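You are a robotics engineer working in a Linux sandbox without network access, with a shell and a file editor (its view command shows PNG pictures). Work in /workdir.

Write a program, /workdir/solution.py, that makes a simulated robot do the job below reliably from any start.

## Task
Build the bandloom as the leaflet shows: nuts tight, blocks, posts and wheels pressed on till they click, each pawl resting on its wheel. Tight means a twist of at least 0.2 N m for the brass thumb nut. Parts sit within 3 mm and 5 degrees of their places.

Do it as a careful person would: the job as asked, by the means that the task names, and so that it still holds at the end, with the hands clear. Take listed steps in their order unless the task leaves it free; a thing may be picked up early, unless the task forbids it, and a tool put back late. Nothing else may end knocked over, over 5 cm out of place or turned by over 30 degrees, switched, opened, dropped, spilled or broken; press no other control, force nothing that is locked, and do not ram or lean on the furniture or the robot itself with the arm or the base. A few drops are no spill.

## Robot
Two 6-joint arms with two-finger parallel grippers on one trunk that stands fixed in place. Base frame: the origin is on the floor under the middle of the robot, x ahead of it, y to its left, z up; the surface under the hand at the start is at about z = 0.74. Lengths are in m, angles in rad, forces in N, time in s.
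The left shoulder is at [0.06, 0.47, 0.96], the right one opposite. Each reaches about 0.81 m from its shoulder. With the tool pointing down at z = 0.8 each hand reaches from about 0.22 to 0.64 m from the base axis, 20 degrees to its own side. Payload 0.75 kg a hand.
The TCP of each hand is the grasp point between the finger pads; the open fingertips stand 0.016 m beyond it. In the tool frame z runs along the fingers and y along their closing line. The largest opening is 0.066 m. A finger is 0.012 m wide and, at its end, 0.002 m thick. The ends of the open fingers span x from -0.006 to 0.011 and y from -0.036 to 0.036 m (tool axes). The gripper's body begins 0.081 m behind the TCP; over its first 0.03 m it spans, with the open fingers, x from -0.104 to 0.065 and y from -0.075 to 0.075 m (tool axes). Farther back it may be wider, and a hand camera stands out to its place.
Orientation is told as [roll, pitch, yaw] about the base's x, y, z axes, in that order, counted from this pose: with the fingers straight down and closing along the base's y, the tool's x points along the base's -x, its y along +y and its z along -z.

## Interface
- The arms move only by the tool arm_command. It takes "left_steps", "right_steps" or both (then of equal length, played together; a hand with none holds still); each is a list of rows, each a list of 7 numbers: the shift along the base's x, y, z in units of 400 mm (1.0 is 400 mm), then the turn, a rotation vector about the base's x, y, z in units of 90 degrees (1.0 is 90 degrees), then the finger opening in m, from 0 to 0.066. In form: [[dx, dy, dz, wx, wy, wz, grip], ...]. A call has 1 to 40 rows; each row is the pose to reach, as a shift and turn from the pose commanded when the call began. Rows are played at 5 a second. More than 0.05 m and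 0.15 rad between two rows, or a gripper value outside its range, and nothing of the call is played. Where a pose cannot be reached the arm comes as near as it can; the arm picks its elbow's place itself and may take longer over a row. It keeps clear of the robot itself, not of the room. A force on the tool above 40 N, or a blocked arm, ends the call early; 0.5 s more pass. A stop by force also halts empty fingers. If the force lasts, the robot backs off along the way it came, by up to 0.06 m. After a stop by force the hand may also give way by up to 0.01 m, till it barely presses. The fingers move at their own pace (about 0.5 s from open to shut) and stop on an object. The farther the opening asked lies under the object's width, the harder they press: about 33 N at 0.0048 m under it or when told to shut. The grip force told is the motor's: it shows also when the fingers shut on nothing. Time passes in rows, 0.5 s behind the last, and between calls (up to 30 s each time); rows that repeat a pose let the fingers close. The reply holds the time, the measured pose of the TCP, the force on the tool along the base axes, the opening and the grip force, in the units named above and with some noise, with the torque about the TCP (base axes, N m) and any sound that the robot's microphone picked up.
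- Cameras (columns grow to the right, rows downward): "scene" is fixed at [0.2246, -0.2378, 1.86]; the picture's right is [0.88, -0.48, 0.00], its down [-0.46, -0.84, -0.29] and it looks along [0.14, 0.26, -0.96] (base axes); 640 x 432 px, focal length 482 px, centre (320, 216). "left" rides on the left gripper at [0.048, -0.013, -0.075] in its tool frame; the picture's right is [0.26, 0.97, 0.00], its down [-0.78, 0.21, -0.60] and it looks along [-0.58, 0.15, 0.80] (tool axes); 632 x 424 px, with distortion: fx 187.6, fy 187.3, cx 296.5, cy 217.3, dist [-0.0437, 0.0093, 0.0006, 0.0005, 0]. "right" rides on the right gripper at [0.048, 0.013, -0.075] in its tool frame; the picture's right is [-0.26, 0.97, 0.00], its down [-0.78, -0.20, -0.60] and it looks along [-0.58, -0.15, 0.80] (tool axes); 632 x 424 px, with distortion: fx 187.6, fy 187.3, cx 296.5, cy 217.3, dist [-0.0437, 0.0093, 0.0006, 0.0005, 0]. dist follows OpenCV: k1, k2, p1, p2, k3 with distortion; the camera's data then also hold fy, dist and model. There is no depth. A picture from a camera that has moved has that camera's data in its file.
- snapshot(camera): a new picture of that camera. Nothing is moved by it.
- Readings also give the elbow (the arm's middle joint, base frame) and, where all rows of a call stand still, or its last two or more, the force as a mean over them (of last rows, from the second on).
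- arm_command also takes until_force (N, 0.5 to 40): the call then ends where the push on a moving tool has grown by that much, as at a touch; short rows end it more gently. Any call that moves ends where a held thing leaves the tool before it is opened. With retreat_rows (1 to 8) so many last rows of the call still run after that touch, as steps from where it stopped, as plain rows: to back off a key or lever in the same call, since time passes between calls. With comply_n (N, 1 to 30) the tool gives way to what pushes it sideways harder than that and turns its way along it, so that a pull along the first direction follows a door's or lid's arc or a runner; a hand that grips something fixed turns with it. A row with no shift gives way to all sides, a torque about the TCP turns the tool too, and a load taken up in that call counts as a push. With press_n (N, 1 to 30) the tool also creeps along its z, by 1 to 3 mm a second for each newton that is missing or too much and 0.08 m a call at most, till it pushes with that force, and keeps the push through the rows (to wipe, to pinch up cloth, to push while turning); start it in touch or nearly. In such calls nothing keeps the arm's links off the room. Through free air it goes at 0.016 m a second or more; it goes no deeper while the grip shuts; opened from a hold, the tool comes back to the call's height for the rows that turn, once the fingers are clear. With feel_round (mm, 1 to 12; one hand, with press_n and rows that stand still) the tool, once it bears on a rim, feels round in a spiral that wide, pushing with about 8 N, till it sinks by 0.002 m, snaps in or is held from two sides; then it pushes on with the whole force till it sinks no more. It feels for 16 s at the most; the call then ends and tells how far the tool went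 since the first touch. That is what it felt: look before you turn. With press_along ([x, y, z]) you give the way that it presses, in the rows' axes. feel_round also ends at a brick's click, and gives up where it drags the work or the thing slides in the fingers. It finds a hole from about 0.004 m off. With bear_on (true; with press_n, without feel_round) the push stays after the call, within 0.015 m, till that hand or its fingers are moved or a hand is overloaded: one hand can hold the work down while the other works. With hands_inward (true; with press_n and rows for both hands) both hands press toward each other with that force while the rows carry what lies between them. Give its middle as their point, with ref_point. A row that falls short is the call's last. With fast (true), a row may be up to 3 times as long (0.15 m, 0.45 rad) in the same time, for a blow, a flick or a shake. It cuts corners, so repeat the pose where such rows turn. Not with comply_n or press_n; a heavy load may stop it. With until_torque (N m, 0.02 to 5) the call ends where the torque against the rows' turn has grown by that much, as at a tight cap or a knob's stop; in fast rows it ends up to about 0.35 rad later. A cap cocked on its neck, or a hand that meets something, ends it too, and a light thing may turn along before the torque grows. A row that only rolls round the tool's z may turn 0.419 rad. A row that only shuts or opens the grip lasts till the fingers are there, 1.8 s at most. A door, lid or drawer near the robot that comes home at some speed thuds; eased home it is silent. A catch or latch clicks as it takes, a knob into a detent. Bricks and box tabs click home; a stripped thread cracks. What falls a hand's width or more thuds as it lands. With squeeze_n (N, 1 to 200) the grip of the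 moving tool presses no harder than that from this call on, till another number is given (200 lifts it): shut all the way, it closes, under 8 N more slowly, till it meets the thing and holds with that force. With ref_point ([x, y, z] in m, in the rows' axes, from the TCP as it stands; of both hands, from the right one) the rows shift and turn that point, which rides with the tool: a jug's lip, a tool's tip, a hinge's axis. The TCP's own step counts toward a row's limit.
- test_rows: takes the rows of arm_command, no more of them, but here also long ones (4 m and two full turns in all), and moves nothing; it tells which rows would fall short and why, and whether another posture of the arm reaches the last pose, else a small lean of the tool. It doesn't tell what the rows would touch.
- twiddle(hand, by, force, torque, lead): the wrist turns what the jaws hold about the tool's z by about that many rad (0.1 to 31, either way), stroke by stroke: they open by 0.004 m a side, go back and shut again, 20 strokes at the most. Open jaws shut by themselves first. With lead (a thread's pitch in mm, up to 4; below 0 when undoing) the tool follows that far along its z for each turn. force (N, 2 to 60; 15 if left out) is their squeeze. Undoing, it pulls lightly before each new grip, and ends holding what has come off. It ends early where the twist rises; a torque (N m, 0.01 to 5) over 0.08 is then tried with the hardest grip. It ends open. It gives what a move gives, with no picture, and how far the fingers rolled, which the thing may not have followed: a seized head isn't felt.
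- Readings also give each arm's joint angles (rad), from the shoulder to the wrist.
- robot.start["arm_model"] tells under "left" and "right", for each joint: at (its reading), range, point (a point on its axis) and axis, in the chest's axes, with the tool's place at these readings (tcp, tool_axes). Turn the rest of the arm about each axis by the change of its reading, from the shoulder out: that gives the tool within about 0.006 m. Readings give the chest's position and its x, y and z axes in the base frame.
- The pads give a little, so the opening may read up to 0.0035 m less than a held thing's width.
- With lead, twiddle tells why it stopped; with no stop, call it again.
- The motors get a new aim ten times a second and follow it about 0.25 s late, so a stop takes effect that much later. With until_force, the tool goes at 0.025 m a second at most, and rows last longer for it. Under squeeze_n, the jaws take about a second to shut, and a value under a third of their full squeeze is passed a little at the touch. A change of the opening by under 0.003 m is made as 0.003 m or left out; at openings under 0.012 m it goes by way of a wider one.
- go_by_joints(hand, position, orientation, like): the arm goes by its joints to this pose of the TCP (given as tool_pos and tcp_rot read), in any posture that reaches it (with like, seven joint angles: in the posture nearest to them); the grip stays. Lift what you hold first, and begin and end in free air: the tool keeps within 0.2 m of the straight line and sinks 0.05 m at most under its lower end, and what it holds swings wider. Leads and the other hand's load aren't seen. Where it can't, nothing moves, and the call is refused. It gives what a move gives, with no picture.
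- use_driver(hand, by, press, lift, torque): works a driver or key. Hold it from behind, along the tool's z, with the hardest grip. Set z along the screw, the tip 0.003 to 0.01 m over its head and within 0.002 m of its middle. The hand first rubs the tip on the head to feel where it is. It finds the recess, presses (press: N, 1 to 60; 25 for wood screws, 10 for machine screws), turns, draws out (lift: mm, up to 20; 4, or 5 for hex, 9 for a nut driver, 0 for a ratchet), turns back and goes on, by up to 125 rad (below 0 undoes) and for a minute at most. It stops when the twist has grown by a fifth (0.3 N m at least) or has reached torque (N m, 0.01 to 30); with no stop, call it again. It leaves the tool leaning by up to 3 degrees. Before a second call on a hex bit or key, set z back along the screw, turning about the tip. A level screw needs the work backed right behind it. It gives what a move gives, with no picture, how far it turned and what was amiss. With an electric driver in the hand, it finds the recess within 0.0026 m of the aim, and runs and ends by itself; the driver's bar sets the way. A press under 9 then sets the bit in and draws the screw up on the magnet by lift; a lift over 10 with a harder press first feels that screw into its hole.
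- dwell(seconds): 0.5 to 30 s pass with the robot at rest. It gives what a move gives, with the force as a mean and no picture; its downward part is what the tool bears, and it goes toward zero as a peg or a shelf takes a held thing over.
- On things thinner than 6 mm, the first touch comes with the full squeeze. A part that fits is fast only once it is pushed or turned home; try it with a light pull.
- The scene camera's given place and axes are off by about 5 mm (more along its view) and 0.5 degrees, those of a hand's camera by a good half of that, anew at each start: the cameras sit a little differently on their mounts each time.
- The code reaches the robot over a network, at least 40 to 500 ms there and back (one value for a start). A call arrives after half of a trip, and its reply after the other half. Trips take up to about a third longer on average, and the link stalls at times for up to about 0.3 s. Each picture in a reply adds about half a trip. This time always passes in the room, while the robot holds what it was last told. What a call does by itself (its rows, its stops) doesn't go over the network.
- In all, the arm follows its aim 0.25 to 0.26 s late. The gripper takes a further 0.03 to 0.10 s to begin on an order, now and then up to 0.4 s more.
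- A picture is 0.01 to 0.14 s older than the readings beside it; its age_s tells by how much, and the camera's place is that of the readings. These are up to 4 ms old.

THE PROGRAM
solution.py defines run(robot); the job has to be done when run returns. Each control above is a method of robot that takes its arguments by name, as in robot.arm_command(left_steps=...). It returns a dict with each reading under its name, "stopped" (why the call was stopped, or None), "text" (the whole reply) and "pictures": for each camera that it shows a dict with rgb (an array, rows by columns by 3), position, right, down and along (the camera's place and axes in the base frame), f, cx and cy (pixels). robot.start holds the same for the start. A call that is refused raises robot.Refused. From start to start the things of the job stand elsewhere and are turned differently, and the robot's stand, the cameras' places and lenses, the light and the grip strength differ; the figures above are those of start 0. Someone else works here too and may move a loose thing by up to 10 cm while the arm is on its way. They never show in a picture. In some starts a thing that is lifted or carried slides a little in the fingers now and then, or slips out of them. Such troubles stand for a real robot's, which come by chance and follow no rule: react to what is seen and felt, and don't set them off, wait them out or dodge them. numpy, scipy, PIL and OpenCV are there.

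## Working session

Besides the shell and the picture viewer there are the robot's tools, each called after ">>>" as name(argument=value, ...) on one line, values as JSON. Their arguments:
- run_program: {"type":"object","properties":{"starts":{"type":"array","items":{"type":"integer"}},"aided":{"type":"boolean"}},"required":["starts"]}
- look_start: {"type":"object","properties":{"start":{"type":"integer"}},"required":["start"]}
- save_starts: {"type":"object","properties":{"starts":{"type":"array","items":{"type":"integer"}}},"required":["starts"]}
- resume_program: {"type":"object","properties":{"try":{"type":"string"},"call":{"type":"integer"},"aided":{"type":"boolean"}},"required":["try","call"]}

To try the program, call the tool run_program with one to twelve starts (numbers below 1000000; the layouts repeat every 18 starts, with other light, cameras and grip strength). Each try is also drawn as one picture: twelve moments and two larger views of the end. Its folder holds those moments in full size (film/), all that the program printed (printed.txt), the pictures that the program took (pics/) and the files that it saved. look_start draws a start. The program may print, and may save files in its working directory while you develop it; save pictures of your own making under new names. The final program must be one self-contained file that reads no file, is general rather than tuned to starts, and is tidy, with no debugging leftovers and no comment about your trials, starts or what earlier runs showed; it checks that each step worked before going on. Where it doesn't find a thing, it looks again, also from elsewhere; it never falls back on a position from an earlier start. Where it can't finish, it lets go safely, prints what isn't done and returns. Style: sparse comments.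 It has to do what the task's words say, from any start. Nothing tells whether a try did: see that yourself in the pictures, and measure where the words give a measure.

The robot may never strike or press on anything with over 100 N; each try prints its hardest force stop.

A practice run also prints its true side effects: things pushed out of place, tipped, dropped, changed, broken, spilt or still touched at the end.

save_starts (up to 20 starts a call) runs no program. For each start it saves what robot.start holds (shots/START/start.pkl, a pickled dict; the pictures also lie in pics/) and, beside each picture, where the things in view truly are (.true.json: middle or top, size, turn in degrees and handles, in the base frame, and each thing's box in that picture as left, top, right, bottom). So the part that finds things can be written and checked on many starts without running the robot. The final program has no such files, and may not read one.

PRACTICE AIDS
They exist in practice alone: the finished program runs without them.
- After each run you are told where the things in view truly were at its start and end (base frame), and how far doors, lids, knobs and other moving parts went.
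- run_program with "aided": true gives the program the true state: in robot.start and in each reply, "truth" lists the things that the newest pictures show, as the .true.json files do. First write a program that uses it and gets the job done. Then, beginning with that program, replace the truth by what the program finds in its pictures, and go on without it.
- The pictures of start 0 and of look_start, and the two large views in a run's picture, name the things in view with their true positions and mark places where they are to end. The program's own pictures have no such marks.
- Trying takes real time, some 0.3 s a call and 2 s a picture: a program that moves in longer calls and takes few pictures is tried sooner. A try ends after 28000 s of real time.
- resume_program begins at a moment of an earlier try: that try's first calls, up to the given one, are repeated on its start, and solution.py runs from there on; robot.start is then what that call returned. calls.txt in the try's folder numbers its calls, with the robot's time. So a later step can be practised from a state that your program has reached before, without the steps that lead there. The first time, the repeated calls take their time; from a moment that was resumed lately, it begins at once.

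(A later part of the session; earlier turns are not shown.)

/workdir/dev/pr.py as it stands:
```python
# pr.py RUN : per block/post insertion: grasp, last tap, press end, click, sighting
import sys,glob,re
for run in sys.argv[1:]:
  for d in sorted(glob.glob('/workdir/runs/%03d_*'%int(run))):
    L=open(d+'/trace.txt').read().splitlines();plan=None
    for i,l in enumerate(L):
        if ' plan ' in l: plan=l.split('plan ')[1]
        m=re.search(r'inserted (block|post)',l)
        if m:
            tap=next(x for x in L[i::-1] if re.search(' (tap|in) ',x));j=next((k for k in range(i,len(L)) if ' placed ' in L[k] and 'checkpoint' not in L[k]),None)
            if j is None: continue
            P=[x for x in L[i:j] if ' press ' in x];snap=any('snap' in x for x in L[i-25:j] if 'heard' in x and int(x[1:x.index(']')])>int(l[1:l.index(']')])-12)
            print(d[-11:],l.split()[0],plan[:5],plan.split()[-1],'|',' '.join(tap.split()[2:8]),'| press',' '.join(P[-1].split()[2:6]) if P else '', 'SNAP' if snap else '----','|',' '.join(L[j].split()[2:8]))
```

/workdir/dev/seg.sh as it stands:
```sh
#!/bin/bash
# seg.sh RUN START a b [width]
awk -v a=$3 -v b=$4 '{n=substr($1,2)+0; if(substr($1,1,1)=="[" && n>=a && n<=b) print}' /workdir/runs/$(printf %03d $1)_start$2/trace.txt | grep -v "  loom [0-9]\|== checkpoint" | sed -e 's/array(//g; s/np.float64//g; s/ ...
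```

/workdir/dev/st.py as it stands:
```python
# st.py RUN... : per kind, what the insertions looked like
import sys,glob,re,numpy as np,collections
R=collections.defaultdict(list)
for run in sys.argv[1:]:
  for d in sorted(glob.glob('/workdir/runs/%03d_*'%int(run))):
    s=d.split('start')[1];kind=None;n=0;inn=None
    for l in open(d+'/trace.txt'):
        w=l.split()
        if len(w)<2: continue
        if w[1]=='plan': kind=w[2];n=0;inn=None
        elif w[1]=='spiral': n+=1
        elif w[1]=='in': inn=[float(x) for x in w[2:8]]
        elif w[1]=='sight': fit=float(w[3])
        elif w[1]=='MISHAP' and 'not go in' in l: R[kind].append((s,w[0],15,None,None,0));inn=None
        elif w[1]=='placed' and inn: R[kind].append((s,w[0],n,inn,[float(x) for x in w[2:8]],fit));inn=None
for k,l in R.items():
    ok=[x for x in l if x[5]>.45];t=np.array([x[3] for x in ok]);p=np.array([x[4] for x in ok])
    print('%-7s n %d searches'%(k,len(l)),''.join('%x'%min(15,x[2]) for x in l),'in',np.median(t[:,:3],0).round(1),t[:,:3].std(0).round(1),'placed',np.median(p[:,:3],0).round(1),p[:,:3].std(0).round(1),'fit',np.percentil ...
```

```bash
cd /workdir/dev; python st.py 45 2>&1 | tail -30; python pr.py 45 2>&1 | tail -70
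```

```text
plain   n 8 searches 13010020 in [0.3 0.4 1.3] [0.6 0.3 0.3] placed [ 0.  -0.1  0.4] [0.1 0.2 0.2] fit [0.69 0.72] | low: 
eared   n 8 searches 20532000 in [ 0.8 -0.   1.1] [0.8 0.5 0.6] placed [0.  0.  0.2] [0.2 0.1 0.2] fit [0.7  0.72] | low: 
nut     n 18 searches 000220030013102002 in [-0.1 -0.2  6.2] [0.4 0.3 2.4] placed [-0.4 -0.   5.8] [0.4 0.3 2.7] fit [0.62 0.66] | low: 
brace   n 16 searches 0000000000000000 in [ 0.4 -0.2  0.4] [0.2 0.6 0.6] placed [ 0.1 -0.1  0.1] [0.3 0.4 0.6] fit [0.72 0.74] | low: 
beam    n 16 searches 0001010000000000 in [0.1 0.  0.1] [0.3 1.2 0.5] placed [-0.   0.  -0.2] [0.3 0.9 0.3] fit [0.7  0.74] | low: 
wheel   n 16 searches 1100010000100512 in [ 0.4 -0.7 -0.4] [0.8 0.6 0.8] placed [ 0.1 -0.6 -0.6] [0.3 0.5 0.3] fit [0.6  0.66] | low: 
pawl    n 16 searches 3110110231201021 in [-0.2  0.4 -0. ] [0.5 1.6 0.4] placed [ 0.  -0.8 -0.4] [0.4 2.4 0.5] fit [0.66 0.72] | low: 
bobbin  n 8 searches 10002030 in [-0.2 -0.4 -2.7] [1.  0.7 2.2] placed [ 0.2 -0.4  0. ] [0.5 0.2 0.2] fit [0.68 0.74] | low: 
heddle  n 9 searches 000000000 in [0.7 0.5 0.8] [0.4 1.4 0.3] placed [ 0.2 -0.3  0.4] [0.2 0.7 0.1] fit [0.65 0.71] | low: 
045_start40 [836] block ['L13'] | -0.4 0.5 4.5 5.2 0.7 2.8 | press 25 0.3 -2.2 -2.9 SNAP | 0.7 -1.0 -1.3 7.1 0.0 0.4
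045_start40 [889] block ['L13'] | 0.3 0.2 3.1 6.2 -7.1 10.6 | press 25 0.3 -2.2 -2.9 SNAP | 0.7 -1.0 -1.3 7.1 0.0 0.4
045_start40 [942] block ['L13'] | 0.5 0.3 1.7 -16.7 2.4 8.4 | press 25 0.3 -2.2 -2.9 SNAP | 0.7 -1.0 -1.3 7.1 0.0 0.4
045_start40 [994] block ['L13'] | -1.7 0.3 4.6 -1.4 5.6 1.3 | press  SNAP | 0.7 -1.0 -1.3 7.1 0.0 0.4
045_start40 [1339] post  ['L15'] | -1.1 -0.0 1.7 5.0 8.4 6.7 | press  SNAP | 0.4 -0.4 0.1 3.6 -12.4 0.0
045_start40 [1390] post  ['L15'] | -1.1 -2.1 -0.8 -6.5 7.5 -1.1 | press  SNAP | 0.4 -0.4 0.1 3.6 -12.4 0.0
045_start41 [859] block ['L13'] | 0.4 0.3 1.5 -16.8 -33.1 -4.0 | press 32 -1.0 1.5 -1.2 SNAP | 0.2 -0.6 -0.5 10.8 0.0 2.7
045_start41 [908] block ['L13'] | 0.1 0.5 2.5 3.0 -10.4 3.7 | press 32 -1.0 1.5 -1.2 SNAP | 0.2 -0.6 -0.5 10.8 0.0 2.7
045_start41 [961] block ['L13'] | -0.1 -0.1 1.8 -11.5 45.7 16.5 | press 32 -1.0 1.5 -1.2 SNAP | 0.2 -0.6 -0.5 10.8 0.0 2.7
045_start41 [1015] block ['L13'] | -0.3 0.1 2.2 4.8 -14.9 1.6 | press  SNAP | 0.2 -0.6 -0.5 10.8 0.0 2.7
045_start41 [1292] post  ['L15'] | -1.6 0.2 2.1 -1.8 30.2 18.2 | press 24 -1.7 1.0 -1.2 SNAP | 0.2 -0.3 0.6 8.5 -7.2 0.0
045_start41 [1356] post  ['L15'] | 0.6 0.2 1.0 -1.8 -0.7 1.6 | press  SNAP | 0.2 -0.3 0.6 8.5 -7.2 0.0
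045_start42 [856] block ['L13'] | 0.1 0.6 2.2 6.4 -5.4 4.2 | press 30 0.4 -0.5 -6.8 SNAP | -0.0 -0.6 -0.4 8.8 0.0 9.8
045_start42 [906] block ['L13'] | 0.5 0.8 2.6 20.1 20.8 5.4 | press 30 0.4 -0.5 -6.8 SNAP | -0.0 -0.6 -0.4 8.8 0.0 9.8
045_start42 [961] block ['L13'] | -1.2 0.3 2.3 11.7 3.9 13.1 | press 30 0.4 -0.5 -6.8 SNAP | -0.0 -0.6 -0.4 8.8 0.0 9.8
045_start42 [1015] block ['L13'] | -0.5 -0.1 7.5 -1.3 1.0 3.3 | press  SNAP | -0.0 -0.6 -0.4 8.8 0.0 9.8
045_start42 [1312] post  ['L15'] | -0.8 0.3 2.5 14.5 19.9 0.7 | press  SNAP | -0.5 -0.4 -0.0 7.6 1.5 0.0
045_start42 [1364] post  ['L16'] | -0.0 -0.3 -0.4 -2.0 -2.1 2.5 | press  SNAP | -0.5 -0.4 -0.0 7.6 1.5 0.0
045_start43 [908] block ['L13'] | -0.3 0.4 2.3 -10.7 7.2 8.3 | press 28 -0.5 0.6 -1.6 SNAP | 0.2 -0.4 -0.4 -1.9 -0.0 -4.5
045_start43 [950] block ['R13'] | 0.0 -0.0 3.4 -25.2 18.4 -0.4 | press 28 -0.5 0.6 -1.6 SNAP | 0.2 -0.4 -0.4 -1.9 -0.0 -4.5
045_start43 [1001] block ['L13'] | 0.9 0.6 2.2 -1.1 -3.8 3.4 | press 28 -0.5 0.6 -1.6 SNAP | 0.2 -0.4 -0.4 -1.9 -0.0 -4.5
045_start43 [1053] block ['L13'] | 0.4 0.2 2.0 -11.7 -10.5 -2.3 | press  SNAP | 0.2 -0.4 -0.4 -1.9 -0.0 -4.5
045_start43 [1329] post  ['L15'] | 0.5 0.1 1.4 -2.6 2.3 0.1 | press 20 -0.4 0.5 -1.4 SNAP | -0.2 -0.6 -0.2 -6.3 12.4 0.0
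045_start43 [1375] post  ['L15'] | 0.1 -0.2 0.7 -1.1 -1.1 4.6 | press  SNAP | -0.2 -0.6 -0.2 -6.3 12.4 0.0
045_start44 [796] block ['L13'] | 1.2 -1.0 7.8 -3.9 -5.7 -1.4 | press 36 -0.3 -0.5 -1.2 SNAP | 0.1 -1.3 -0.8 -24.6 0.0 23.7
045_start44 [848] block ['L13'] | 0.7 0.6 2.3 -7.8 -22.0 -6.6 | press 36 -0.3 -0.5 -1.2 SNAP | 0.1 -1.3 -0.8 -24.6 0.0 23.7
045_start44 [932] block ['L13'] | -0.6 0.9 2.4 0.8 30.0 8.2 | press 36 -0.3 -0.5 -1.2 SNAP | 0.1 -1.3 -0.8 -24.6 0.0 23.7
045_start44 [999] block ['R13'] | 0.5 0.1 3.1 -11.8 -12.9 -13.8 | press  SNAP | 0.1 -1.3 -0.8 -24.6 0.0 23.7
045_start44 [1283] post  ['L16'] | -2.8 0.8 1.4 9.6 40.7 17.4 | press 20 0.7 -2.0 -1.3 SNAP | 0.6 0.2 -0.1 3.1 -7.6 0.0
045_start44 [1335] post  ['L15'] | -0.2 0.4 0.8 -12.0 24.3 -4.7 | press  SNAP | 0.6 0.2 -0.1 3.1 -7.6 0.0
045_start45 [755] block ['L13'] | -0.2 -0.4 4.5 -3.1 1.3 -4.3 | press 28 0.4 1.9 -0.9 SNAP | -0.1 -0.7 -0.6 1.0 -0.0 -0.2
045_start45 [807] block ['L13'] | 0.2 -0.3 2.2 -2.1 -13.8 6.9 | press 28 0.4 1.9 -0.9 SNAP | -0.1 -0.7 -0.6 1.0 -0.0 -0.2
045_start45 [882] block ['L13'] | 1.3 0.8 2.8 0.4 -6.0 3.4 | press 28 0.4 1.9 -0.9 SNAP | -0.1 -0.7 -0.6 1.0 -0.0 -0.2
045_start45 [954] block ['L13'] | 0.0 -0.2 2.0 -13.9 6.7 21.4 | press  SNAP | -0.1 -0.7 -0.6 1.0 -0.0 -0.2
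045_start45 [1233] post  ['L15'] | 0.3 -0.9 1.9 3.5 14.6 2.3 | press 16 -0.2 -0.9 -2.2 SNAP | 0.3 -0.3 0.2 7.3 12.6 0.0
045_start45 [1268] post  ['R25'] | 0.7 0.3 1.8 -30.6 3.6 5.2 | press  SNAP | 0.3 -0.3 0.2 7.3 12.6 0.0
045_start46 [1220] block ['L13'] | -0.7 -0.9 7.9 -2.0 2.4 0.4 | press 32 0.7 -0.5 -1.6 SNAP | 0.5 -2.0 -0.1 -0.1 -0.0 -15.4
045_start46 [1269] block ['L13'] | -0.1 0.5 2.7 1.7 -19.6 4.4 | press 32 0.7 -0.5 -1.6 SNAP | 0.5 -2.0 -0.1 -0.1 -0.0 -15.4
045_start46 [1337] block ['L13'] | 0.1 0.5 2.2 13.6 -14.3 -1.4 | press 32 0.7 -0.5 -1.6 SNAP | 0.5 -2.0 -0.1 -0.1 -0.0 -15.4
045_start46 [1428] block ['L13'] | 0.6 -0.2 1.9 -13.7 -45.1 -11.9 | press  SNAP | 0.5 -2.0 -0.1 -0.1 -0.0 -15.4
045_start46 [1745] post  ['L15'] | -1.1 0.4 1.9 12.0 12.6 4.5 | press 24 -0.4 2.1 -0.9 SNAP | 0.2 -0.4 0.0 3.1 -12.5 0.0
045_start46 [1794] post  ['L15'] | 0.1 -0.3 0.9 6.8 0.4 5.6 | press  SNAP | 0.2 -0.4 0.0 3.1 -12.5 0.0
045_start47 [788] block ['L13'] | 0.8 0.6 1.8 0.3 -25.9 -0.8 | press 24 -1.2 0.2 -1.6 SNAP | 0.6 -0.5 -0.7 3.6 -0.0 -17.8
045_start47 [839] block ['R13'] | -1.0 0.3 3.1 3.4 20.6 -0.8 | press 24 -1.2 0.2 -1.6 SNAP | 0.6 -0.5 -0.7 3.6 -0.0 -17.8
045_start47 [889] block ['L13'] | 0.0 0.3 2.6 -8.3 55.8 20.9 | press 24 -1.2 0.2 -1.6 SNAP | 0.6 -0.5 -0.7 3.6 -0.0 -17.8
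045_start47 [939] block ['L13'] | 0.5 0.2 1.8 -12.8 -15.7 -3.6 | press  SNAP | 0.6 -0.5 -0.7 3.6 -0.0 -17.8
045_start47 [1239] post  ['L15'] | -1.3 0.4 4.4 2.5 5.4 -0.4 | press 20 1.7 0.2 -1.4 SNAP | 1.2 -0.3 0.4 9.4 -15.5 0.0
045_start47 [1276] post  ['R15'] | -0.4 -0.1 1.4 -8.1 -2.8 -3.1 | press  SNAP | 1.2 -0.3 0.4 9.4 -15.5 0.0
```

```bash
cd /workdir; dev/seg.sh 45 44 1150 1170 160; echo; dev/seg.sh 45 44 1470 1556 160; cat runs/045_start44/printed.txt | tail -5; ls runs/045_start44 | head -50
```

```text
[1151] hold -0.2 0.1 0.4 -0.2 5.0 -1.0 fit 0.67 0.65 0.59
[1151] spiral 0.0 -3.4 0.2 -11.5 9.2 -15.8 [-2.4 -1.7 -3.9]
[1152] tap 0.2 -2.1 -0.7 -10.6 9.4 -12.9 [-1.8 1.5 -5.8]
[1154] hold 0.1 -0.1 -0.2 -3.0 -5.1 -13.8 fit 0.67 0.65 0.58
[1154] in 0.4 -2.5 0.4 -21.1 4.0 -5.5
[1158] sight 2 0.70
[1158] placed 0.5 -1.0 -1.1 19.0 120.4 -3.8 pawl
[1158] approach left 0.21 [ 0.2121 -0.2121 0. ] -134 -119 72
[1161] orient 0.63 0.63 45 2.5 -4.0 3.0 4.5 7.2 -0.1
[1169] sight 1 0.63
[1169] placed -0.3 -1.0 -0.2 10.4 23.2 -30.0 pawl

[1478] orient 0.64 0.64 120 -0.9 -0.6 0.4 -0.9 -2.2 3.2
[1478] orient 0.68 0.68 115 0.7 -2.2 0.7 1.8 0.7 1.9
[1478] orient 0.67 0.67 126 1.0 -1.7 1.0 2.7 2.9 1.1
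[1478] orient 0.64 0.65 123 -1.9 -1.6 0.1 -0.7 -4.5 2.5
[1478] orient 0.66 0.66 136 -1.7 -1.4 -0.7 0.2 -3.8 1.8
[1478] orient 0.64 0.65 131 0.4 -0.9 -0.5 0.5 -1.3 -1.6
[1478] orient 0.68 0.68 87 0.0 -1.6 -0.8 7.1 0.3 4.9
[1478] sight 7 0.69
[1478] placed 0.1 0.3 0.2 5.4 -0.6 0.7 plain side
[1478] sight 7 0.73
[1478] placed -0.0 0.0 -0.0 -0.6 -1.4 0.2 eared side
[1478] sight 7 0.62
[1478] placed 0.5 -0.2 0.4 15.8 -30.4 0.0 nut
[1478] sight 7 0.59
[1478] placed 0.1 0.1 -0.1 -6.4 -43.5 0.0 nut
[1478] sight 7 0.72
[1478] placed 0.1 0.3 -0.6 5.8 -3.9 -0.5 brace
[1478] sight 7 0.73
[1478] placed -0.4 -0.4 -0.3 3.8 0.4 1.9 brace
[1478] sight 7 0.82
[1478] placed 0.1 0.7 -0.3 3.9 0.0 1.3 beam
[1478] sight 7 0.71
[1478] placed 0.0 -0.2 -0.5 2.7 -0.0 -3.6 beam
[1478] sight 7 0.66
[1478] placed 0.3 -0.4 0.8 -25.2 -41.4 -41.8 block
[1478] sight 7 0.68
[1478] placed -0.1 -0.5 1.0 -51.0 23.1 -0.6 block
[1478] sight 7 0.67
[1478] placed -0.2 0.1 0.3 -4.3 11.7 -39.0 block
[1478] sight 7 0.65
[1478] placed 0.0 0.1 0.7 -9.1 -1.2 -19.8 block
[1478] sight 7 0.64
[1478] placed 0.4 0.8 1.4 23.5 0.0 39.4 wheel
[1478] sight 7 0.71
[1478] placed -0.4 -0.5 -0.6 11.2 -0.0 -1.9 wheel
[1478] sight 7 0.73
[1478] placed -0.1 -1.0 -0.9 12.1 132.4 2.4 pawl
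[1478] sight 7 0.72
[1478] placed 0.3 0.8 -1.4 -24.5 -66.4 3.7 pawl
[1478] sight 7 0.66
[1478] placed -0.1 -0.1 -0.3 -2.4 -0.2 -2.6 post
[1478] sight 7 0.64
[1478] placed -0.3 -0.3 -0.3 -4.8 -1.6 -14.7 post
[1478] sight 7 0.74
[1478] placed 1.1 0.4 -0.4 1.4 -10.8 0.0 bobbin
[1478] lengthwise 0.0 18.0 18.0
[1478] sight 7 0.65
[1478] placed 0.3 -0.7 0.9 -0.8 -24.2 -5.4 heddle
[1479] loom fit 0.75 0.74 0.1 -0.1 -0.0 0.0 0.1 1.5
[1488] orient 0.65 0.65 110 -0.5 -2.2 -0.3 1.6 -2.8 3.8
[1488] orient 0.64 0.64 57 1.7 -2.7 1.4 0.6 7.4 1.9
[1488] orient 0.65 0.65 113 0.0 -1.5 0.6 0.1 0.5 2.6
[1488] orient 0.66 0.66 91 -0.5 -3.0 0.3 2.1 0.0 2.5
[1488] sight 4 0.76
[1488] placed -0.3 -1.5 0.1 10.5 84.8 -13.5 pawl
[1488] approach left 0.02 [0. 0. 0.] -93 -111 75
[1490] orient 0.68 0.69 75 0.5 -2.0 0.2 -2.3 1.0 0.5
[1494] pinch 25.3 33.1 0.0 1.2 0.2 8.5 -1.3 -2.7
[1497] sight 1 0.69
[1497] placed 0.1 1.0 -0.1 -2.1 15.4 -9.3 pawl
[1499] loom fit 0.74 0.73 -0.4 -0.1 0.0 0.0 0.1 3.3
[1516] orient 0.67 0.67 118 0.1 -0.9 -0.2 -1.9 -1.8 0.1
[1516] orient 0.68 0.68 125 -0.3 -1.0 0.9 0.2 -1.0 0.4
[1516] orient 0.67 0.67 105 -1.4 -1.3 0.2 2.0 -3.2 -1.1
[1516] orient 0.69 0.69 100 0.9 -1.2 0.4 -1.4 0.2 -0.3
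[1516] orient 0.65 0.65 129 -0.6 -1.0 -0.5 -0.6 -1.5 0.7
[1516] orient 0.69 0.69 121 0.4 -0.6 0.3 -1.8 -0.5 0.1
[1516] orient 0.68 0.69 91 0.1 -0.7 -0.8 2.5 2.4 0.7
[1516] sight 7 0.73
[1516] placed 0.0 0.3 0.3 6.6 -0.0 0.8 plain side
[1516] sight 7 0.73
[1516] placed 0.0 0.1 0.1 2.7 -0.6 1.1 eared side
[1516] sight 7 0.58
[1516] placed -0.1 -0.1 -0.2 60.7 -21.8 0.0 nut
[1516] sight 7 0.58
[1516] placed 0.3 0.1 0.6 -5.2 -38.5 0.0 nut
[1516] sight 7 0.71
[1516] placed 0.6 0.4 0.3 -5.9 -18.3 2.6 brace
[1516] sight 7 0.72
[1516] placed -0.3 -0.5 -0.2 3.1 3.0 1.1 brace
[1516] sight 7 0.81
[1516] placed -0.0 -0.0 -0.2 4.5 0.0 2.2 beam
[1516] sight 7 0.74
[1516] placed -0.0 0.1 -0.3 1.2 -0.0 -3.6 beam
[1516] sight 7 0.63
[1516] placed -0.1 -0.5 0.9 -36.2 4.1 -36.0 block
[1516] sight 7 0.65
[1516] placed 0.1 -0.6 0.9 -51.3 11.7 -25.6 block
[1516] sight 7 0.64
[1516] placed 0.2 0.0 0.6 -14.0 1.7 1.1 block
[1516] sight 7 0.61
[1516] placed -0.2 0.1 0.6 17.4 13.2 -36.6 block
[1516] sight 7 0.70
[1516] placed 0.6 -0.6 -1.0 34.6 -0.0 -27.2 wheel
[1516] sight 7 0.64
[1516] placed -0.3 -0.6 -0.8 -4.6 -0.0 -4.3 wheel
[1516] sight 7 0.71
[1516] placed -0.1 0.5 -1.2 -3.5 124.9 -16.6 pawl
[1516] sight 7 0.73
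[1516] placed 0.2 0.7 -0.9 -10.0 -54.7 11.6 pawl
[1516] sight 7 0.67
[1516] placed -0.1 0.2 -0.7 3.1 0.0 -10.5 post
[1516] sight 7 0.69
[1516] placed -0.4 0.2 -0.3 8.0 3.7 -21.5 post
[1516] sight 7 0.71
[1516] placed 1.1 0.2 0.6 7.2 -13.4 0.0 bobbin
[1516] lengthwise 0.0 24.2 24.2
[1516] sight 7 0.68
[1516] placed 0.5 -0.7 0.8 1.9 -15.5 -2.3 heddle
[1517] loom fit 0.74 0.74 0.0 0.0 0.0 0.0 0.1 1.1
[1527] orient 0.69 0.69 117 0.1 -1.0 -0.5 -3.5 -1.9 1.0
[1527] orient 0.67 0.68 55 -1.3 -1.2 -1.3 3.9 -2.9 -1.2
[1527] orient 0.66 0.67 61 0.7 -1.6 0.1 -2.9 0.9 1.9
[1527] orient 0.64 0.64 80 -0.1 -0.0 -1.1 -4.7 -1.5 1.4
[1527] sight 4 0.63
[1527] placed -0.1 0.8 -0.1 -31.3 52.9 -2.5 pawl
[1528] loom fit 0.74 0.74 0.1 0.0 0.0 0.0 0.1 0.7
[1546] orient 0.68 0.68 109 0.6 -1.0 0.0 0.6 0.5 1.4
[1546] orient 0.67 0.67 106 -0.6 -1.5 0.8 0.8 -2.1 -1.2
[1546] orient 0.69 0.69 129 0.6 -1.4 0.6 -1.4 -1.5 0.4
[1546] orient 0.69 0.69 123 -0.8 -1.2 -0.1 -0.1 -2.2 1.9
[1546] orient 0.67 0.68 127 -0.5 -1.7 -1.0 2.8 -1.4 4.1
[1546] orient 0.66 0.66 129 -1.3 -1.7 -0.8 -0.3 -3.8 2.6
[1546] orient 0.72 0.73 111 0.2 0.8 1.1 -3.7 0.1 3.5
[1546] sight 7 0.72
[1546] placed 0.2 0.1 0.3 2.8 -2.2 -0.0 plain side
[1546] sight 7 0.73
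[1546] placed 0.1 -0.1 -0.1 0.2 -0.3 1.9 eared side
[1546] sight 7 0.58
[1546] placed 0.3 -0.2 0.6 8.2 -26.9 0.0 nut
[1546] sight 7 0.59
[1546] placed 0.1 -0.1 -0.9 14.9 -64.6 0.0 nut
[1546] sight 7 0.69
[1546] placed 0.3 0.1 0.0 0.7 -3.6 1.0 brace
[1546] sight 7 0.72
[1546] placed -0.1 -0.4 -0.3 4.2 -1.4 0.9 brace
[1546] sight 7 0.84
[1546] placed 0.0 0.2 -0.2 2.2 0.0 3.4 beam
[1546] sight 7 0.74
[1546] placed -0.2 0.2 0.0 -0.2 -0.0 -2.6 beam
[1546] sight 7 0.65
[1546] placed -0.1 0.2 0.8 6.8 -18.3 -46.5 block
[1546] sight 7 0.64
[1546] placed 0.2 -0.3 1.2 -24.5 16.1 7.4 block
[1546] sight 7 0.63
[1546] placed -0.0 0.2 0.5 7.9 15.8 -16.6 block
[1546] sight 7 0.64
[1546] placed -0.1 -0.3 0.5 -4.4 13.6 -32.6 block
[1546] sight 7 0.64
[1546] placed 0.2 0.2 0.1 72.3 -0.0 -8.6 wheel
[1546] sight 7 0.68
[1546] placed -0.7 0.1 -0.2 10.2 0.0 10.1 wheel
[1546] sight 7 0.70
[1546] placed 0.1 0.6 -1.0 -2.0 120.6 -13.5 pawl
[1546] sight 7 0.73
[1546] placed 0.2 1.1 -0.6 12.2 -54.8 3.6 pawl
[1546] sight 7 0.68
[1546] placed -0.1 -0.2 0.2 0.4 1.5 5.0 post
[1546] sight 7 0.70
[1546] placed -0.2 0.3 -0.6 10.9 -0.4 -21.2 post
[1546] sight 7 0.74
[1546] placed 1.0 0.3 -0.2 3.3 -11.7 0.0 bobbin
[1546] lengthwise 0.0 29.2 29.2
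[1546] sight 7 0.68
[1546] placed 0.4 -0.9 0.7 4.8 -4.1 -2.0 heddle
[1547] loom fit 0.74 0.74 0.0 0.0 0.0 0.0 0.1 -0.3
[1556] orient 0.66 0.67 39 0.2 -3.0 -0.5 10.1 2.5 1.2
[1556] orient 0.63 0.63 65 0.9 -1.7 -0.3 -2.8 -0.9 2.3
[1556] orient 0.66 0.66 100 -0.2 -0.6 -0.5 -0.3 -2.1 1.9
[1556] orient 0.66 0.66 106 -0.4 -1.1 -0.5 -3.0 -1.6 2.6
[1556] sight 4 0.62
[1556] placed -0.5 0.8 0.6 -22.6 34.2 -7.5 pawl
[1556] END cpu 247 mem 718 UNDONE []
undone []
calls.txt
film
film.png
log.pkl
look0076.pkl
look0078.pkl
look0083.pkl
look0085.pkl
look0089.pkl
look0093.pkl
look0105.pkl
look0110.pkl
look0112.pkl
look0118.pkl
look0120.pkl
look0125.pkl
look0134.pkl
look0138.pkl
look0155.pkl
look0157.pkl
look0163.pkl
look0165.pkl
look0170.pkl
look0179.pkl
look0183.pkl
look0186.pkl
look0190.pkl
look0196.pkl
look0198.pkl
look0204.pkl
look0206.pkl
look0211.pkl
look0219.pkl
look0223.pkl
look0226.pkl
look0229.pkl
look0239.pkl
look0249.pkl
look0261.pkl
look0273.pkl
look0285.pkl
look0315.pkl
look0347.pkl
look0373.pkl
look0378.pkl
look0380.pkl
look0386.pkl
look0388.pkl
look0393.pkl
look0399.pkl
```

```bash
cd /workdir; cat src/b_parts.py
```

```text
# ---------------------------------------------------------------- the kit

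TABLE, MAT = 0.740, 0.749
MID = -20.8


def mirrored(half):
    return half + [(-x, z) for x, z in reversed(half)]


def pin(shape, r, z0, z1, at):
    return shape.lathe([(r, z0), (r, z1 - 1), (r - 1, z1)], at)


def plate_shape():
    return Shape(3).box(-152, 152, -115.5, 115.5, -13.3, 0).block((-145, 145), (-108, 108), (-14.8, -13))


def base_shape():
    s = plate_shape()
    for x, y, r, h in PINS:
        pin(s, r, 0, h, at_mm(x, y))
    return s


def side_shape(eared):
    rise = [(92.9, 74.8), (90.9, 88.7), (73.8, 88.7)] if eared else [(79.8, 74.8)]
    half = [(148, 0), (148, 62.8), (138, 74.8), (121.5, 74.8), (121.5, 44.9), (108.5, 44.9), (108.5, 74.8)] + rise + [
        (69.9, 49.8), (61.4, 49.8), (61.4, 39.9), (48.6, 39.9), (48.6, 49.8), (10.4, 49.8), (10.4, 36.9)]
    s = Shape().prism(mirrored(half), -6.7, 6.7, UPRIGHT).box(-85, 85, 6.7, 57, 0, 9.6)
    for x, y in ((-70, 27), (70, 27), (0, 42)):
        s.circle(3.45, 9.6, at_mm(x, y))
    for x in (-82, 82) if eared else ():
        pin(s, 2.9, 6.7, 25, at_mm(x, 0, 79.5) @ UPRIGHT)
    return s


def pawl_shape():
    eye = [(8.6 * np.cos(a), 8.6 * np.sin(a)) for a in np.linspace(0.565, 2 * PI - 0.694, 16)]
    tooth, tip = [(30, -5.5), (31, -8.4), (34.3, -8.4), (35, -5.5)], [(41.7, -5.5), (41.7, -0.1), (29.4, 1.5)]
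    s = Shape(1.5).prism(eye + tooth + tip, -6, 6, solid=False).circle(3.2, 6).circle(3.2, -6, facing=-1)
    for outline in (eye, tooth, [eye[0], eye[-1]] + tip):
        s.solid([(x, y, z) for x, y in outline for z in (-6, 6)])
    return s


def toothed(shape, tooth, count, z0, z1):
    teeth = np.array(tooth) @ turn(EZ, -np.arange(count) * 2 * PI / count)[:, :2, :2]
    for outline in [*teeth, teeth[:, [0, -1]].reshape(-1, 2)]:
        shape.solid([(x, y, z) for x, y in outline for z in (z0, z1)])
    return shape.prism(teeth.reshape(-1, 2), z0, z1, solid=False).done()


def knob_shape():
    return Shape(1.5).lathe([(15.3, 8), (15.3, 25), (12, 28)]).circle(6.2, 0, facing=-1)


def bored(profile, top):
    return Shape(1.5).lathe(profile).circle(3.4, top).circle(3.4, -top, facing=-1)


def mat_shape():
    s = Shape(3).box(-173.3, 173.3, -431.6, 451.6, -9, -1.5).box(-170, 170, -427.8, 448, -1.5, 0)
    for x, y, a, b, h in SOCKETS:
        s.box(-a, a, -b, b, 0, h, at_mm(x, y), solid=False).box(5.7 - a, a - 5.7, 5.7 - b, b - 5.7, 0, h, at_mm(x, y), hole=True)
    return s


def holder_shape(xs, half_length, inner, outer, h):
    s = Shape(1.5)
    for x in xs:
        s.box(x - half_length, x + half_length, inner, outer, 0, h).box(x - half_length, x + half_length, -outer, -inner, 0, h)
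    return s


PINS = ([(x, MID + y, 2.6, 8.3) for x in (-70, 70) for y in (-55, 55)] + [(0, MID + y, 2.8, 20.8) for y in (-40, 40)]
        + [(70, 95.6, 2.8, 46)])
SOCKETS = [(-72.5, -191.7 - 60 * i, 13, 13.6, 17.7) for i in range(4)] + [(x, -408, 16.8, 12.9, 12.8) for x in (58.9, 133.7)]
HALF_TURN = turn(EZ, np.array([0, PI]))
ROUND = turn(EZ, np.arange(24) * PI / 12)
PHASES = turn(EZ, np.arange(8) * PI / 48)
FLANGE = np.array([(-85, 6.7), (85, 57)]) * MM


class Kind:
    """A sort of part: its shape, the turns that leave it the same, how it can lie, and where it can be pinched.

    ups are its own directions that point up at rest, the first `stands` of them firmly.
    A pinch is a point, the closing line and the width. A toothed part has a round shape and a fine one.
    """

    def __init__(self, name, shape, count=0, same=ROUND[:1], ups=(EZ,), stands=1, pinches=(), mass=0.01, centre=None, fine=None):
        self.name, self.shape, self.fine, self.count, self.same, self.mass = name, shape.done(), fine, count, same, mass
        self.ups, self.stands = unit(ups), stands
        self.pinches = [(np.array(p) * MM, axis, w * MM) for p, axis, w in pinches]
        self.centre = self.shape.middle if centre is None else np.array(centre) * MM
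        self.round = len(same) >= len(ROUND)

    def resting(self, up, yaw, xy, level):
        """Poses with the centre over xy and the lowest point on the level."""
        R = expm(np.multiply.outer(yaw, EZ)) @ swing(up, EZ)
        z = level - (self.shape.corners @ up).min() + self.centre @ up
        return pose(R, np.concatenate([xy, np.broadcast_to(z, np.shape(xy)[:-1])[..., None]], -1) - R @ self.centre)

    def nearest(self, T, other):
        """The same placing as T, turned by a symmetry so that it is most like the other pose."""
        options = T @ self.same
        T = options[np.argmax((options[:, :3, :3] * other[:3, :3]).sum((1, 2)))]
        return pose(swing(other[:3, 2], T[:3, 2]) @ other[:3, :3], T[:3, 3]) if self.round else T


SIDE_PINCHES = ([((x, 0, z), EY, 13.4) for x, z in ((0, 26), (-26, 36), (26, 36))] + [((x, 44, 4.8), EZ, 9.6) for x in (-22, 22)]
                + [((x, 0, 24.9), EZ, 49.8) for x in (-26, 26)])
SIDE_UPS = [EZ, EY, (0, -0.78, -0.62)]
BASE = Kind('base', base_shape(), 1, mass=0.55, centre=(0, 0, -6.6))
PLAIN = Kind('plain side', side_shape(False), 1, ups=SIDE_UPS, pinches=SIDE_PINCHES, mass=0.2, centre=(0, 8, 25))
EARED = Kind('eared side', side_shape(True), 1, ups=SIDE_UPS, pinches=SIDE_PINCHES, mass=0.2, centre=(0, 8, 26))
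BRACE = Kind('brace', Shape().prism(mirrored([(74.1, 0), (74.1, 9.8), (89.8, 9.8), (89.8, 0), (99, 0), (99, 21.9)]), -5.7, 5.7, UPRIGHT),
             2, HALF_TURN, [EZ, EY, -EZ], 2, mass=0.03,
             pinches=[((x, 0, 11), axis, w) for x in (-50, -24, 0, 24, 50) for axis, w in ((EY, 11.4), (EZ, 21.9))])
BEAM = Kind('beam', Shape().lathe([(5, -93.4), (6, -92.4), (6, -72.9), (13.2, -72.9), (14.2, -71.9), (14.2, 71.9), (13.2, 72.9), (6, 72.9),
                                   (6, 90), (8.9, 90), (8.9, 92.5), (5.9, 92.5), (5.9, 106.1), (4.9, 107.1)]),
            2, ROUND, [EX], 0, [((0, 0, z), EY, 28.4) for z in (-40, -18, 4, 26, 48)], 0.07, (0, 0, 4))
BLOCK = Kind('block', Shape(1.5).box(-13.7, 13.7, -6.7, 6.7, 0, 14.5).box(-5.9, 5.9, -6.8, 6.8, -17.3, 0),
             4, HALF_TURN, [EY, -EZ, EZ, (0.91, 0, 0.41), EX], 2, centre=(0, 0, 1.8),
             pinches=[((0, 0, 7.2), EX, 27.4), ((0, 0, 7.2), EY, 13.4), ((0, 0, -9), EX, 11.8), ((0, 0, -9), EY, 13.6), ((0, 0, -1.4), EZ, 31.8)])
POST = Kind('post', Shape(1.5).prism(mirrored([(15.9, 0), (11.9, 63.4), (4.9, 63.4), (4.9, 49.4)]), -7.9, 7.9, UPRIGHT)
            .box(-9.8, 9.8, -6.7, 6.7, -11.7, 0), 2, HALF_TURN, [EY, (1, 0, 0.063), EZ, -EZ], 2, mass=0.02, centre=(0, 0, 23),
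            pinches=[((0, 0, z), axis, w) for z in (9, 24, 40, 55) for axis, w in ((EX, 31.8 - 0.126 * z), (EY, 15.8))])
PAWL = Kind('pawl', pawl_shape(), 2, ups=[EZ, -EZ, EY, (-0.2, -1, 0)], stands=2, centre=(11, -1, 0),
            pinches=[((19, -1.4, 0), unit((0.07, 1, 0)), 8.4), ((0, 0, 0), EY, 17.2), ((2, 0, 0), EZ, 12), ((26, -1.8, 0), EZ, 12)])
WHEEL = Kind('wheel', knob_shape().lathe([(22, 0), (22, 8)]), 2, ROUND, [EZ, -EZ, (0.94, 0, -0.33)], 2, mass=0.03, centre=(0, 0, 11),
             pinches=[((0, 0, 18), EY, 30.8), ((0, 0, 4), EY, 46), ((4, 0, 14), EZ, 28)],
             fine=toothed(knob_shape(), [(20.35, -2.77), (23.9, -1.93), (23.6, 2.31), (20.3, 3.0)], 12, 0, 8))
NUT = Kind('nut', bored([(7.4, -7), (7.4, -1.3), (12.7, -1.3), (12.7, 7)], 7), 2, ROUND, [EZ, -EZ, EX], 2, mass=0.04, centre=(0, 0, 1),
           pinches=[((0, 0, 2.3), EY, 25), ((3, 0, 0), EZ, 14)],
           fine=toothed(bored([(7.4, -7), (7.4, -1.4)], 7), [(12.04, -2.1), (13.3, 0), (12.04, 2.1)], 16, -1.4, 7))
BOBBIN = Kind('bobbin', bored([(16, -27.5), (16, -22.3), (13.7, -22.3), (13.7, 22.3), (16, 22.3), (16, 27.5)], 27.5),
              1, np.r_[ROUND, turn(EX, PI) @ ROUND], [EZ, EX], mass=0.02,
              pinches=[((0, 0, 0), EY, 27.4), ((0, 0, 10), EY, 27.4), ((0, 0, 24), EY, 32), ((2, 0, 0), EZ, 55)])
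HEDDLE = Kind('heddle', Shape().box(-100, 100, -3.6, 3.6, 0, 15.9).box(-60.7, 60.7, -3.6, 3.6, -66.2, -54.7)
              .block((-57, 57), (-2, 2), (-54.7, 0)), 1, HALF_TURN, [EY], 0, mass=0.04, centre=(0, 0, -18),
              pinches=[((x, 0, 8), EY, 7.2) for x in (-28, 0, 28)] + [((x, 0, 8), EZ, 15.9) for x in (-72, 72)])
SIDES = PLAIN, EARED
KINDS = [BASE, PLAIN, EARED, HEDDLE, BEAM, BRACE, POST, WHEEL, BOBBIN, BLOCK, NUT, PAWL]

SHEET = Kind('mat', mat_shape())
LEAFLET = Kind('leaflet', Shape(4).box(-150.5, 150.5, -205.5, 205.5, -3, 0), ups=[(0.866, 0, 0.5)])
PLATE = Kind('plate', plate_shape())
CRADLE, STAND = Kind('cradle', holder_shape((-50, 50), 5, 15, 21, 22)), Kind('stand', holder_shape((-45, 45), 5, 4.5, 12, 20))
FITTINGS = ([(Kind('socket', holder_shape((0,), a, b - 5.7, b, h).block((-a, 5.7 - a), (-b, b), (0, h)).block((a - 5.7, a), (-b, b), (0, h))),
              at_mm(x, y)) for x, y, a, b, h in SOCKETS] + [(CRADLE, at_mm(71, y)) for y in (-193.7, -255.7)] + [(STAND, at_mm(60.7, 205.7))])
HOLDERS = {BLOCK: [at_mm(x, y, h) @ turn(EZ, PI / 2) for x, y, _, _, h in SOCKETS[:4]], POST: [at_mm(x, y, h) for x, y, _, _, h in SOCKETS[4:]],
           BEAM: [T @ at_mm(z=21.3) @ turn(EY, -PI / 2) for kind, T in FITTINGS if kind is CRADLE],
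           HEDDLE: [FITTINGS[-1][1] @ turn(EX, np.arange(-2, 3) * 0.06) @ at_mm(z=69)]}
# For each kind: the colour map that shows it, that map's weight, and the merit from which a find is beyond doubt.
LOOKS = {PLAIN: (2, 0.15, 0.65), EARED: (2, 0.15, 0.65), HEDDLE: (2, 0, 0.5), BEAM: (2, 0, 0.65), BRACE: (2, 0.4, 0.95), POST: (2, 0.4, 0.88),
         BLOCK: (2, 0.4, 0.92), PAWL: (2, 0.4, 0.92), NUT: (2, -0.4, 0.85), BOBBIN: (2, -0.4, 0.72), WHEEL: (3, 0.15, 0.63)}


# ---------------------------------------------------------------- the hand

def finger_shape(sign):
    """One finger in the tool's frame, with its pad at y = 0; its edges are the lines on its inner face."""
    def arc(x, y, z, r, a):
        return np.c_[x + r * np.cos(a), y - 0.1 * r * np.sin(a), z + r * np.sin(a)].tolist()

    rim = [(18.7, 5.8, -37.1), (9.1, -0.3, 15.5), (-1.2, -0.1, 16.1), (-24, 6.1, -49.5)]
    window = [(17, 7.5, -55.4), (-16.7, 6.85, -55.6), (2.5, 1.7, -1.8), (10.4, 6.2, -43.1), (16.7, 7, -49.7)]
    back = [(8.6, 1.7, 16.5), (19.5, 25, -37.5)]
    bulge = arc(19.2, 7.2, -50, 8.3, np.linspace(-1, 0.9, 8))
    holes = [arc(x, 7.6 + 0.02 * x, -61.9, 1.1, np.arange(9) * PI / 4) for x in (-11.1, 0.5, 12.3)]
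    s = Shape(1.5)
    for line in [rim, window, back, bulge] + holes:
        P = np.array(line) * (1, sign, 1) * MM
        for a, b in zip(P, P[1:]):
            s.edge(a, b, -sign * EY, -sign * EY)
    root = [rim[0], back[1], (-26, 7, -57), (-26, 27, -57)] + bulge + [(x + 0.4, 27, z) for x, _, z in bulge]
    for points in (rim + back + [(-1.2, 1.7, 16.1), (-24, 27, -49.5)], root, grid((-18, 19.3), (7.9, 28), (-56, -74))):
        s.solid(np.array(points) * (1, sign, 1))
    return s.done()


FINGERS = [finger_shape(1), finger_shape(-1)]
PALM = (Shape().block((-25, 28), (-75, 75), (-100, -70)).block((28, 67), (-25, 25), (-100, -70))
        .block((-118, -25), (-24, 24), (-142, -88)).block((-30, 30), (-32, 32), (-225, -100)).done())
RAIL = Shape().block((-25, 13), (-75, 75), (-100, -73)).done()
FOREARM = Shape().block((-36, 36), (-40, 40), (-30, 320)).done()
UPPER_ARM = Shape().block((-40, 90), (-55, 55), (0, 335)).done()
LIMBS = {shape: Kind('limb', shape) for shape in FINGERS + [RAIL]}
WIDEST = 0.066


def hand_solids(T, gap):
    return [(PALM, T), (FINGERS[0], T @ shift(y=gap / 2)), (FINGERS[1], T @ shift(y=-gap / 2))]
```

```bash
cd /workdir; cat dev/ck.py dev/t_rv.py dev/debug.py; cat src/h_plan.py | sed -n 1,110p
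```

```text
from lib import *
import loom,io,glob,os
exec(open('/workdir/dev/harness.py').read().replace("open('trace.txt','a')","sys.stdout"),loom.__dict__)
from loom import *
def look(run,n):
    d=glob.glob('/workdir/runs/%03d_*'%int(str(run).split(':')[0]));d=d[0] if ':' not in str(run) else [x for x in d if x.endswith('start'+run.split(':')[1])][0]
    return loom.undump('%s/look%04d.pkl'%(d,n))
mm=loom.mm
from ck import *
for d in sys.argv[1:]:
  for mode in (0,1,2):
    job,views=loom.undump('/workdir/runs/%s/review.pkl'%d);H=dict(loom.HOOKS);loom.HOOKS.clear()
    if mode:
        for v in views:
            T=v.T;f=orient(v,job.marks([v]) if mode==1 else job.loom,job.scenery());job.align([v]) if mode==1 else 0;print('   %.2f'%f,mm(diff(v.T,T),0),end='')
        print()
    out=[]
    for g in job.goals:
        job.sight(g,views);out.append('%s %s %.2f'%(g.kind.name[:3],mm(diff(g.kind.nearest(inv(job.base.T)@g.thing.T,g.T),g.T)[:3]),g.thing.fit));g.thing.T=job.base.T@g.T
    print(d,mode,' | '.join(out[2:]))


import pickle, time, os, sys
np.set_printoptions(precision=4, suppress=True, linewidth=200)
LOG, HOOKS = [], {}
def log(tag, *a):
    if tag in HOOKS: return HOOKS[tag](*a)
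    if tag in ('play', 'glide', 'option'): LOG.append((tag,) + tuple({k: v for k, v in x.items() if k != 'pictures'} if isinstance(x, dict) else x.copy() if isinstance(x, np.ndarray) else x for x in a))
def savelog():
    pickle.dump(LOG, open('log.pkl', 'wb'))


# ---------------------------------------------------------------- planning grasps

TIP = np.array([3.9, 0, 15.8]) * MM
BITES = {0.002: 0.5, 0.005: 0.1, 0.009: 0.0}
SPARE, BACK = 0.005, 0.035
PRESSED = BLOCK, POST, WHEEL
RAISED = np.radians([45, 30, 54, 63, 72])
WEDGE = Shape().solid(np.concatenate([FINGERS[0].hulls[0] / MM + (0, y, 0) for y in (0, SPARE / MM)])).done()
WEDGE_EDGES = np.concatenate([np.linspace(a, b, 10) for a, b in (((9, 0, 16), (17, 5, -27)), ((-1, 0, 16), (-16, 4, -27)),
                                                                 ((9, 7, 16), (17, 25, -27)), ((-1, 7, 16), (-16, 23, -27)))]) * MM
PALM_POINTS = np.float32(np.r_[grid((-25, 28), (-75, -35, 35, 75), [-70]), grid((-118, -70), (-24, 24), [-88]), grid([67], (-25, 25), [-70])] * MM)
MEETINGS = [(np.array([0.37 + x, -0.07 + y, z]), expm(w)) for z in (0.87, 0.91, 0.95)
            for x, y, w in ((0, 0, (0, 0, 0)), (0, -0.04, (0.3, 0, 0)), (0, 0, (0, -0.4, 0)), (0, 0, (0, 0.4, 0)), (0, 0, (-0.3, 0, 0)),
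                            (0, 0, (0, 0, 0.4)), (0, 0, (0, 0, -0.4)))]


class Goal:
    """Where a part belongs in the base's frame, and the way it goes in and how deep.

    play is how far it may stand out when it is let go, slides whether it is free along y.
    out, aside and spin tell how it was last seen to stand.
    """

    def __init__(self, kind, T, depth, way=-EZ):
        self.kind, self.T, self.depth, self.way = kind, T, depth * MM, way
        self.thing, self.done, self.clicked, self.presses, self.out, self.aside, self.spin = None, False, False, 0, 0.0, 0.0, 0.0
        self.play, self.slides = {NUT: 0.008, BLOCK: 0.009, HEDDLE: 0.008}.get(kind, 0.0045), kind in (BLOCK, POST, HEDDLE)

    def admits(self, T):
        """Whether a part at this pose in the base's frame is in its place, or as far in as it gets before it is driven home."""
        off = diff(self.kind.nearest(T, self.T), self.T).reshape(2, 3)
        (self.aside, tilt), (self.out, self.spin) = np.linalg.norm(np.cross(off, self.way), axis=1), -off @ self.way
        log('say', '  placed', mm(off), self.kind.name)  #dbg
        aside = norm(off[0] * (1, 0.5, 0)) if self.kind in (BLOCK, POST) else self.aside
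        return (aside < (0.0023 if self.kind is HEDDLE else 0.003) and tilt * self.kind.shape.radius < 0.005 and abs(self.spin) < 0.25
                and -0.003 < self.out < (0.009 if self.kind in (NUT, PAWL, *PRESSED) else 0.003))

    def station(self, planner, base, room):
        way = base.T[:3, :3] @ self.way
        station = Station(planner, self.poses(base), room, -way * (self.depth + 0.006), way, {NUT: 100, BLOCK: 3, POST: 3}.get(self.kind, 0.6))
        station.cost[..., planner.widths < 0.02] += np.inf if self.kind is NUT else 0
        station.cost[..., planner.widths > 0.02] += 1.5 if self.kind in (BLOCK, POST) else 0
        station.cost += np.maximum(RAISED - 0.8, 0)[:, None] * 2 if self.kind is PAWL else 0
        return station

    def poses(self, base):
        """The poses in which the part may be let go: a pawl raised, the bobbin half way down its spindle."""
        turns = turn(EZ, RAISED) if self.kind is PAWL else self.kind.same
        return base.T @ self.T @ at_mm(z=22 * (self.kind is BOBBIN)) @ turns


def goals():
    """The parts' places, in the leaflet's order."""
    across, ends, sides = turn(EZ, PI / 2), (-1, 1), (1, -1)
    return [Goal(PLAIN, at_mm(0, MID + 82) @ turn(EZ, PI), 21), Goal(EARED, at_mm(0, MID - 82), 21),
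            *[Goal(NUT, at_mm(0, MID + 40 * s, 16.6), 11.2) for s in sides],
            *[Goal(BRACE, at_mm(55 * e, MID, 30) @ across, 20) for e in ends],
            *[Goal(BEAM, at_mm(115 * e, MID, 51) @ UPRIGHT, 30) for e in ends],
            *[Goal(BLOCK, at_mm(115 * e, MID + 82 * s, 74.8), 17.3) for s in sides for e in ends],
            *[Goal(WHEEL, at_mm(115 * e, MID - 92.5, 51) @ UPRIGHT, 14.6, EY) for e in ends],
            *[Goal(PAWL, at_mm(82 * e, MID - 96.5, 79.5) @ UPRIGHT @ turn(EY, PI * (e < 0)), 16.5, EY) for e in ends],
            *[Goal(POST, at_mm(0, MID + 82 * s, 49.8), 11.7) for s in sides],
            Goal(BOBBIN, at_mm(70, 95.6, 27.5), 24), Goal(HEDDLE, at_mm(0, MID, 99.2) @ across, 14)]


@functools.cache
def grasps(kind):
    """Tool poses in the part's frame, one for each set that its symmetry makes alike, with their widths and costs."""
    rows, skin, tip = [], kind.shape.skin(0.003), TIP * (0.2 if kind is NUT else 0.8, 1, 1)
    for (p, axis, width), (bite, cost) in itertools.product(kind.pinches, BITES.items()):
        poses = (pose(swing(EY, axis), p) @ turn(EY, np.arange(24) * PI / 12)[:, None] @ HALF_TURN @ pose(p=bite * EZ - tip)).reshape(-1, 4, 4)
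        lever = norm(np.cross(kind.centre - p, axis))
        for G in poses:
            P = apply(inv(G), skin)
            P[:, 1] = abs(P[:, 1])
            if PALM.distance(P[::4]).min() > 0.01 and FINGERS[0].distance(P - (width / 2 + 0.002) * EY).min() > 0.0008:
                rows.append((G, width, cost + 150 * kind.mass * lever))
    G, widths, costs = map(np.array, zip(*rows))
    copies = np.unique((kind.same[:, None] @ G).reshape(-1, 16).round(4) + 0.0, axis=0, return_inverse=True)[1].reshape(-1, len(G))
    keep = np.sort(np.unique(copies.min(0), return_index=True)[1])
    return G[keep], widths[keep], costs[keep]


def tightness(gap):
    return np.where(gap > 0.001, 0.3 * (0.004 / np.clip(gap, 0.001, 0.01)) ** 2 - 0.048, np.inf)


def awkwardness(q):
    """A cost for joints near their limits."""
    room = slack(q)
    return np.where(room > 0.02, 0.03 / np.clip(room, 0.02, 0.3) - 0.1, np.inf)


class Station:
    """What each arm's grasps cost for a part at any of some poses; `entry` leads out of its place.

    The costs are first guessed, and raised by a check for collisions when a plan relies on them.
    """

    def __init__(self, planner, poses, room, entry, way=-EZ, strictness=0.4, skews=(0,)):
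        self.planner, self.room, self.entry = planner, room, entry
        self.poses, skews = np.tile(poses, (len(skews), 1, 1)), np.repeat(skews, len(poses))
        self.tools = self.poses[:, None] @ planner.grasps @ (pose(p=TIP) @ turn(EX, skews) @ pose(p=-TIP))[:, None]
        self.cost, self.checked = np.full((2,) + self.tools.shape[:2], np.inf), set()
        s, g = np.nonzero(self.tools[..., 2, 2] < -0.2)
        T = self.tools[s, g]
        tips = WEDGE_EDGES[::10] + planner.widths[g, None, None] / 2 * EY
        tips = apply(T, np.concatenate([tips, tips * (1, -1, 1)], 1))
```

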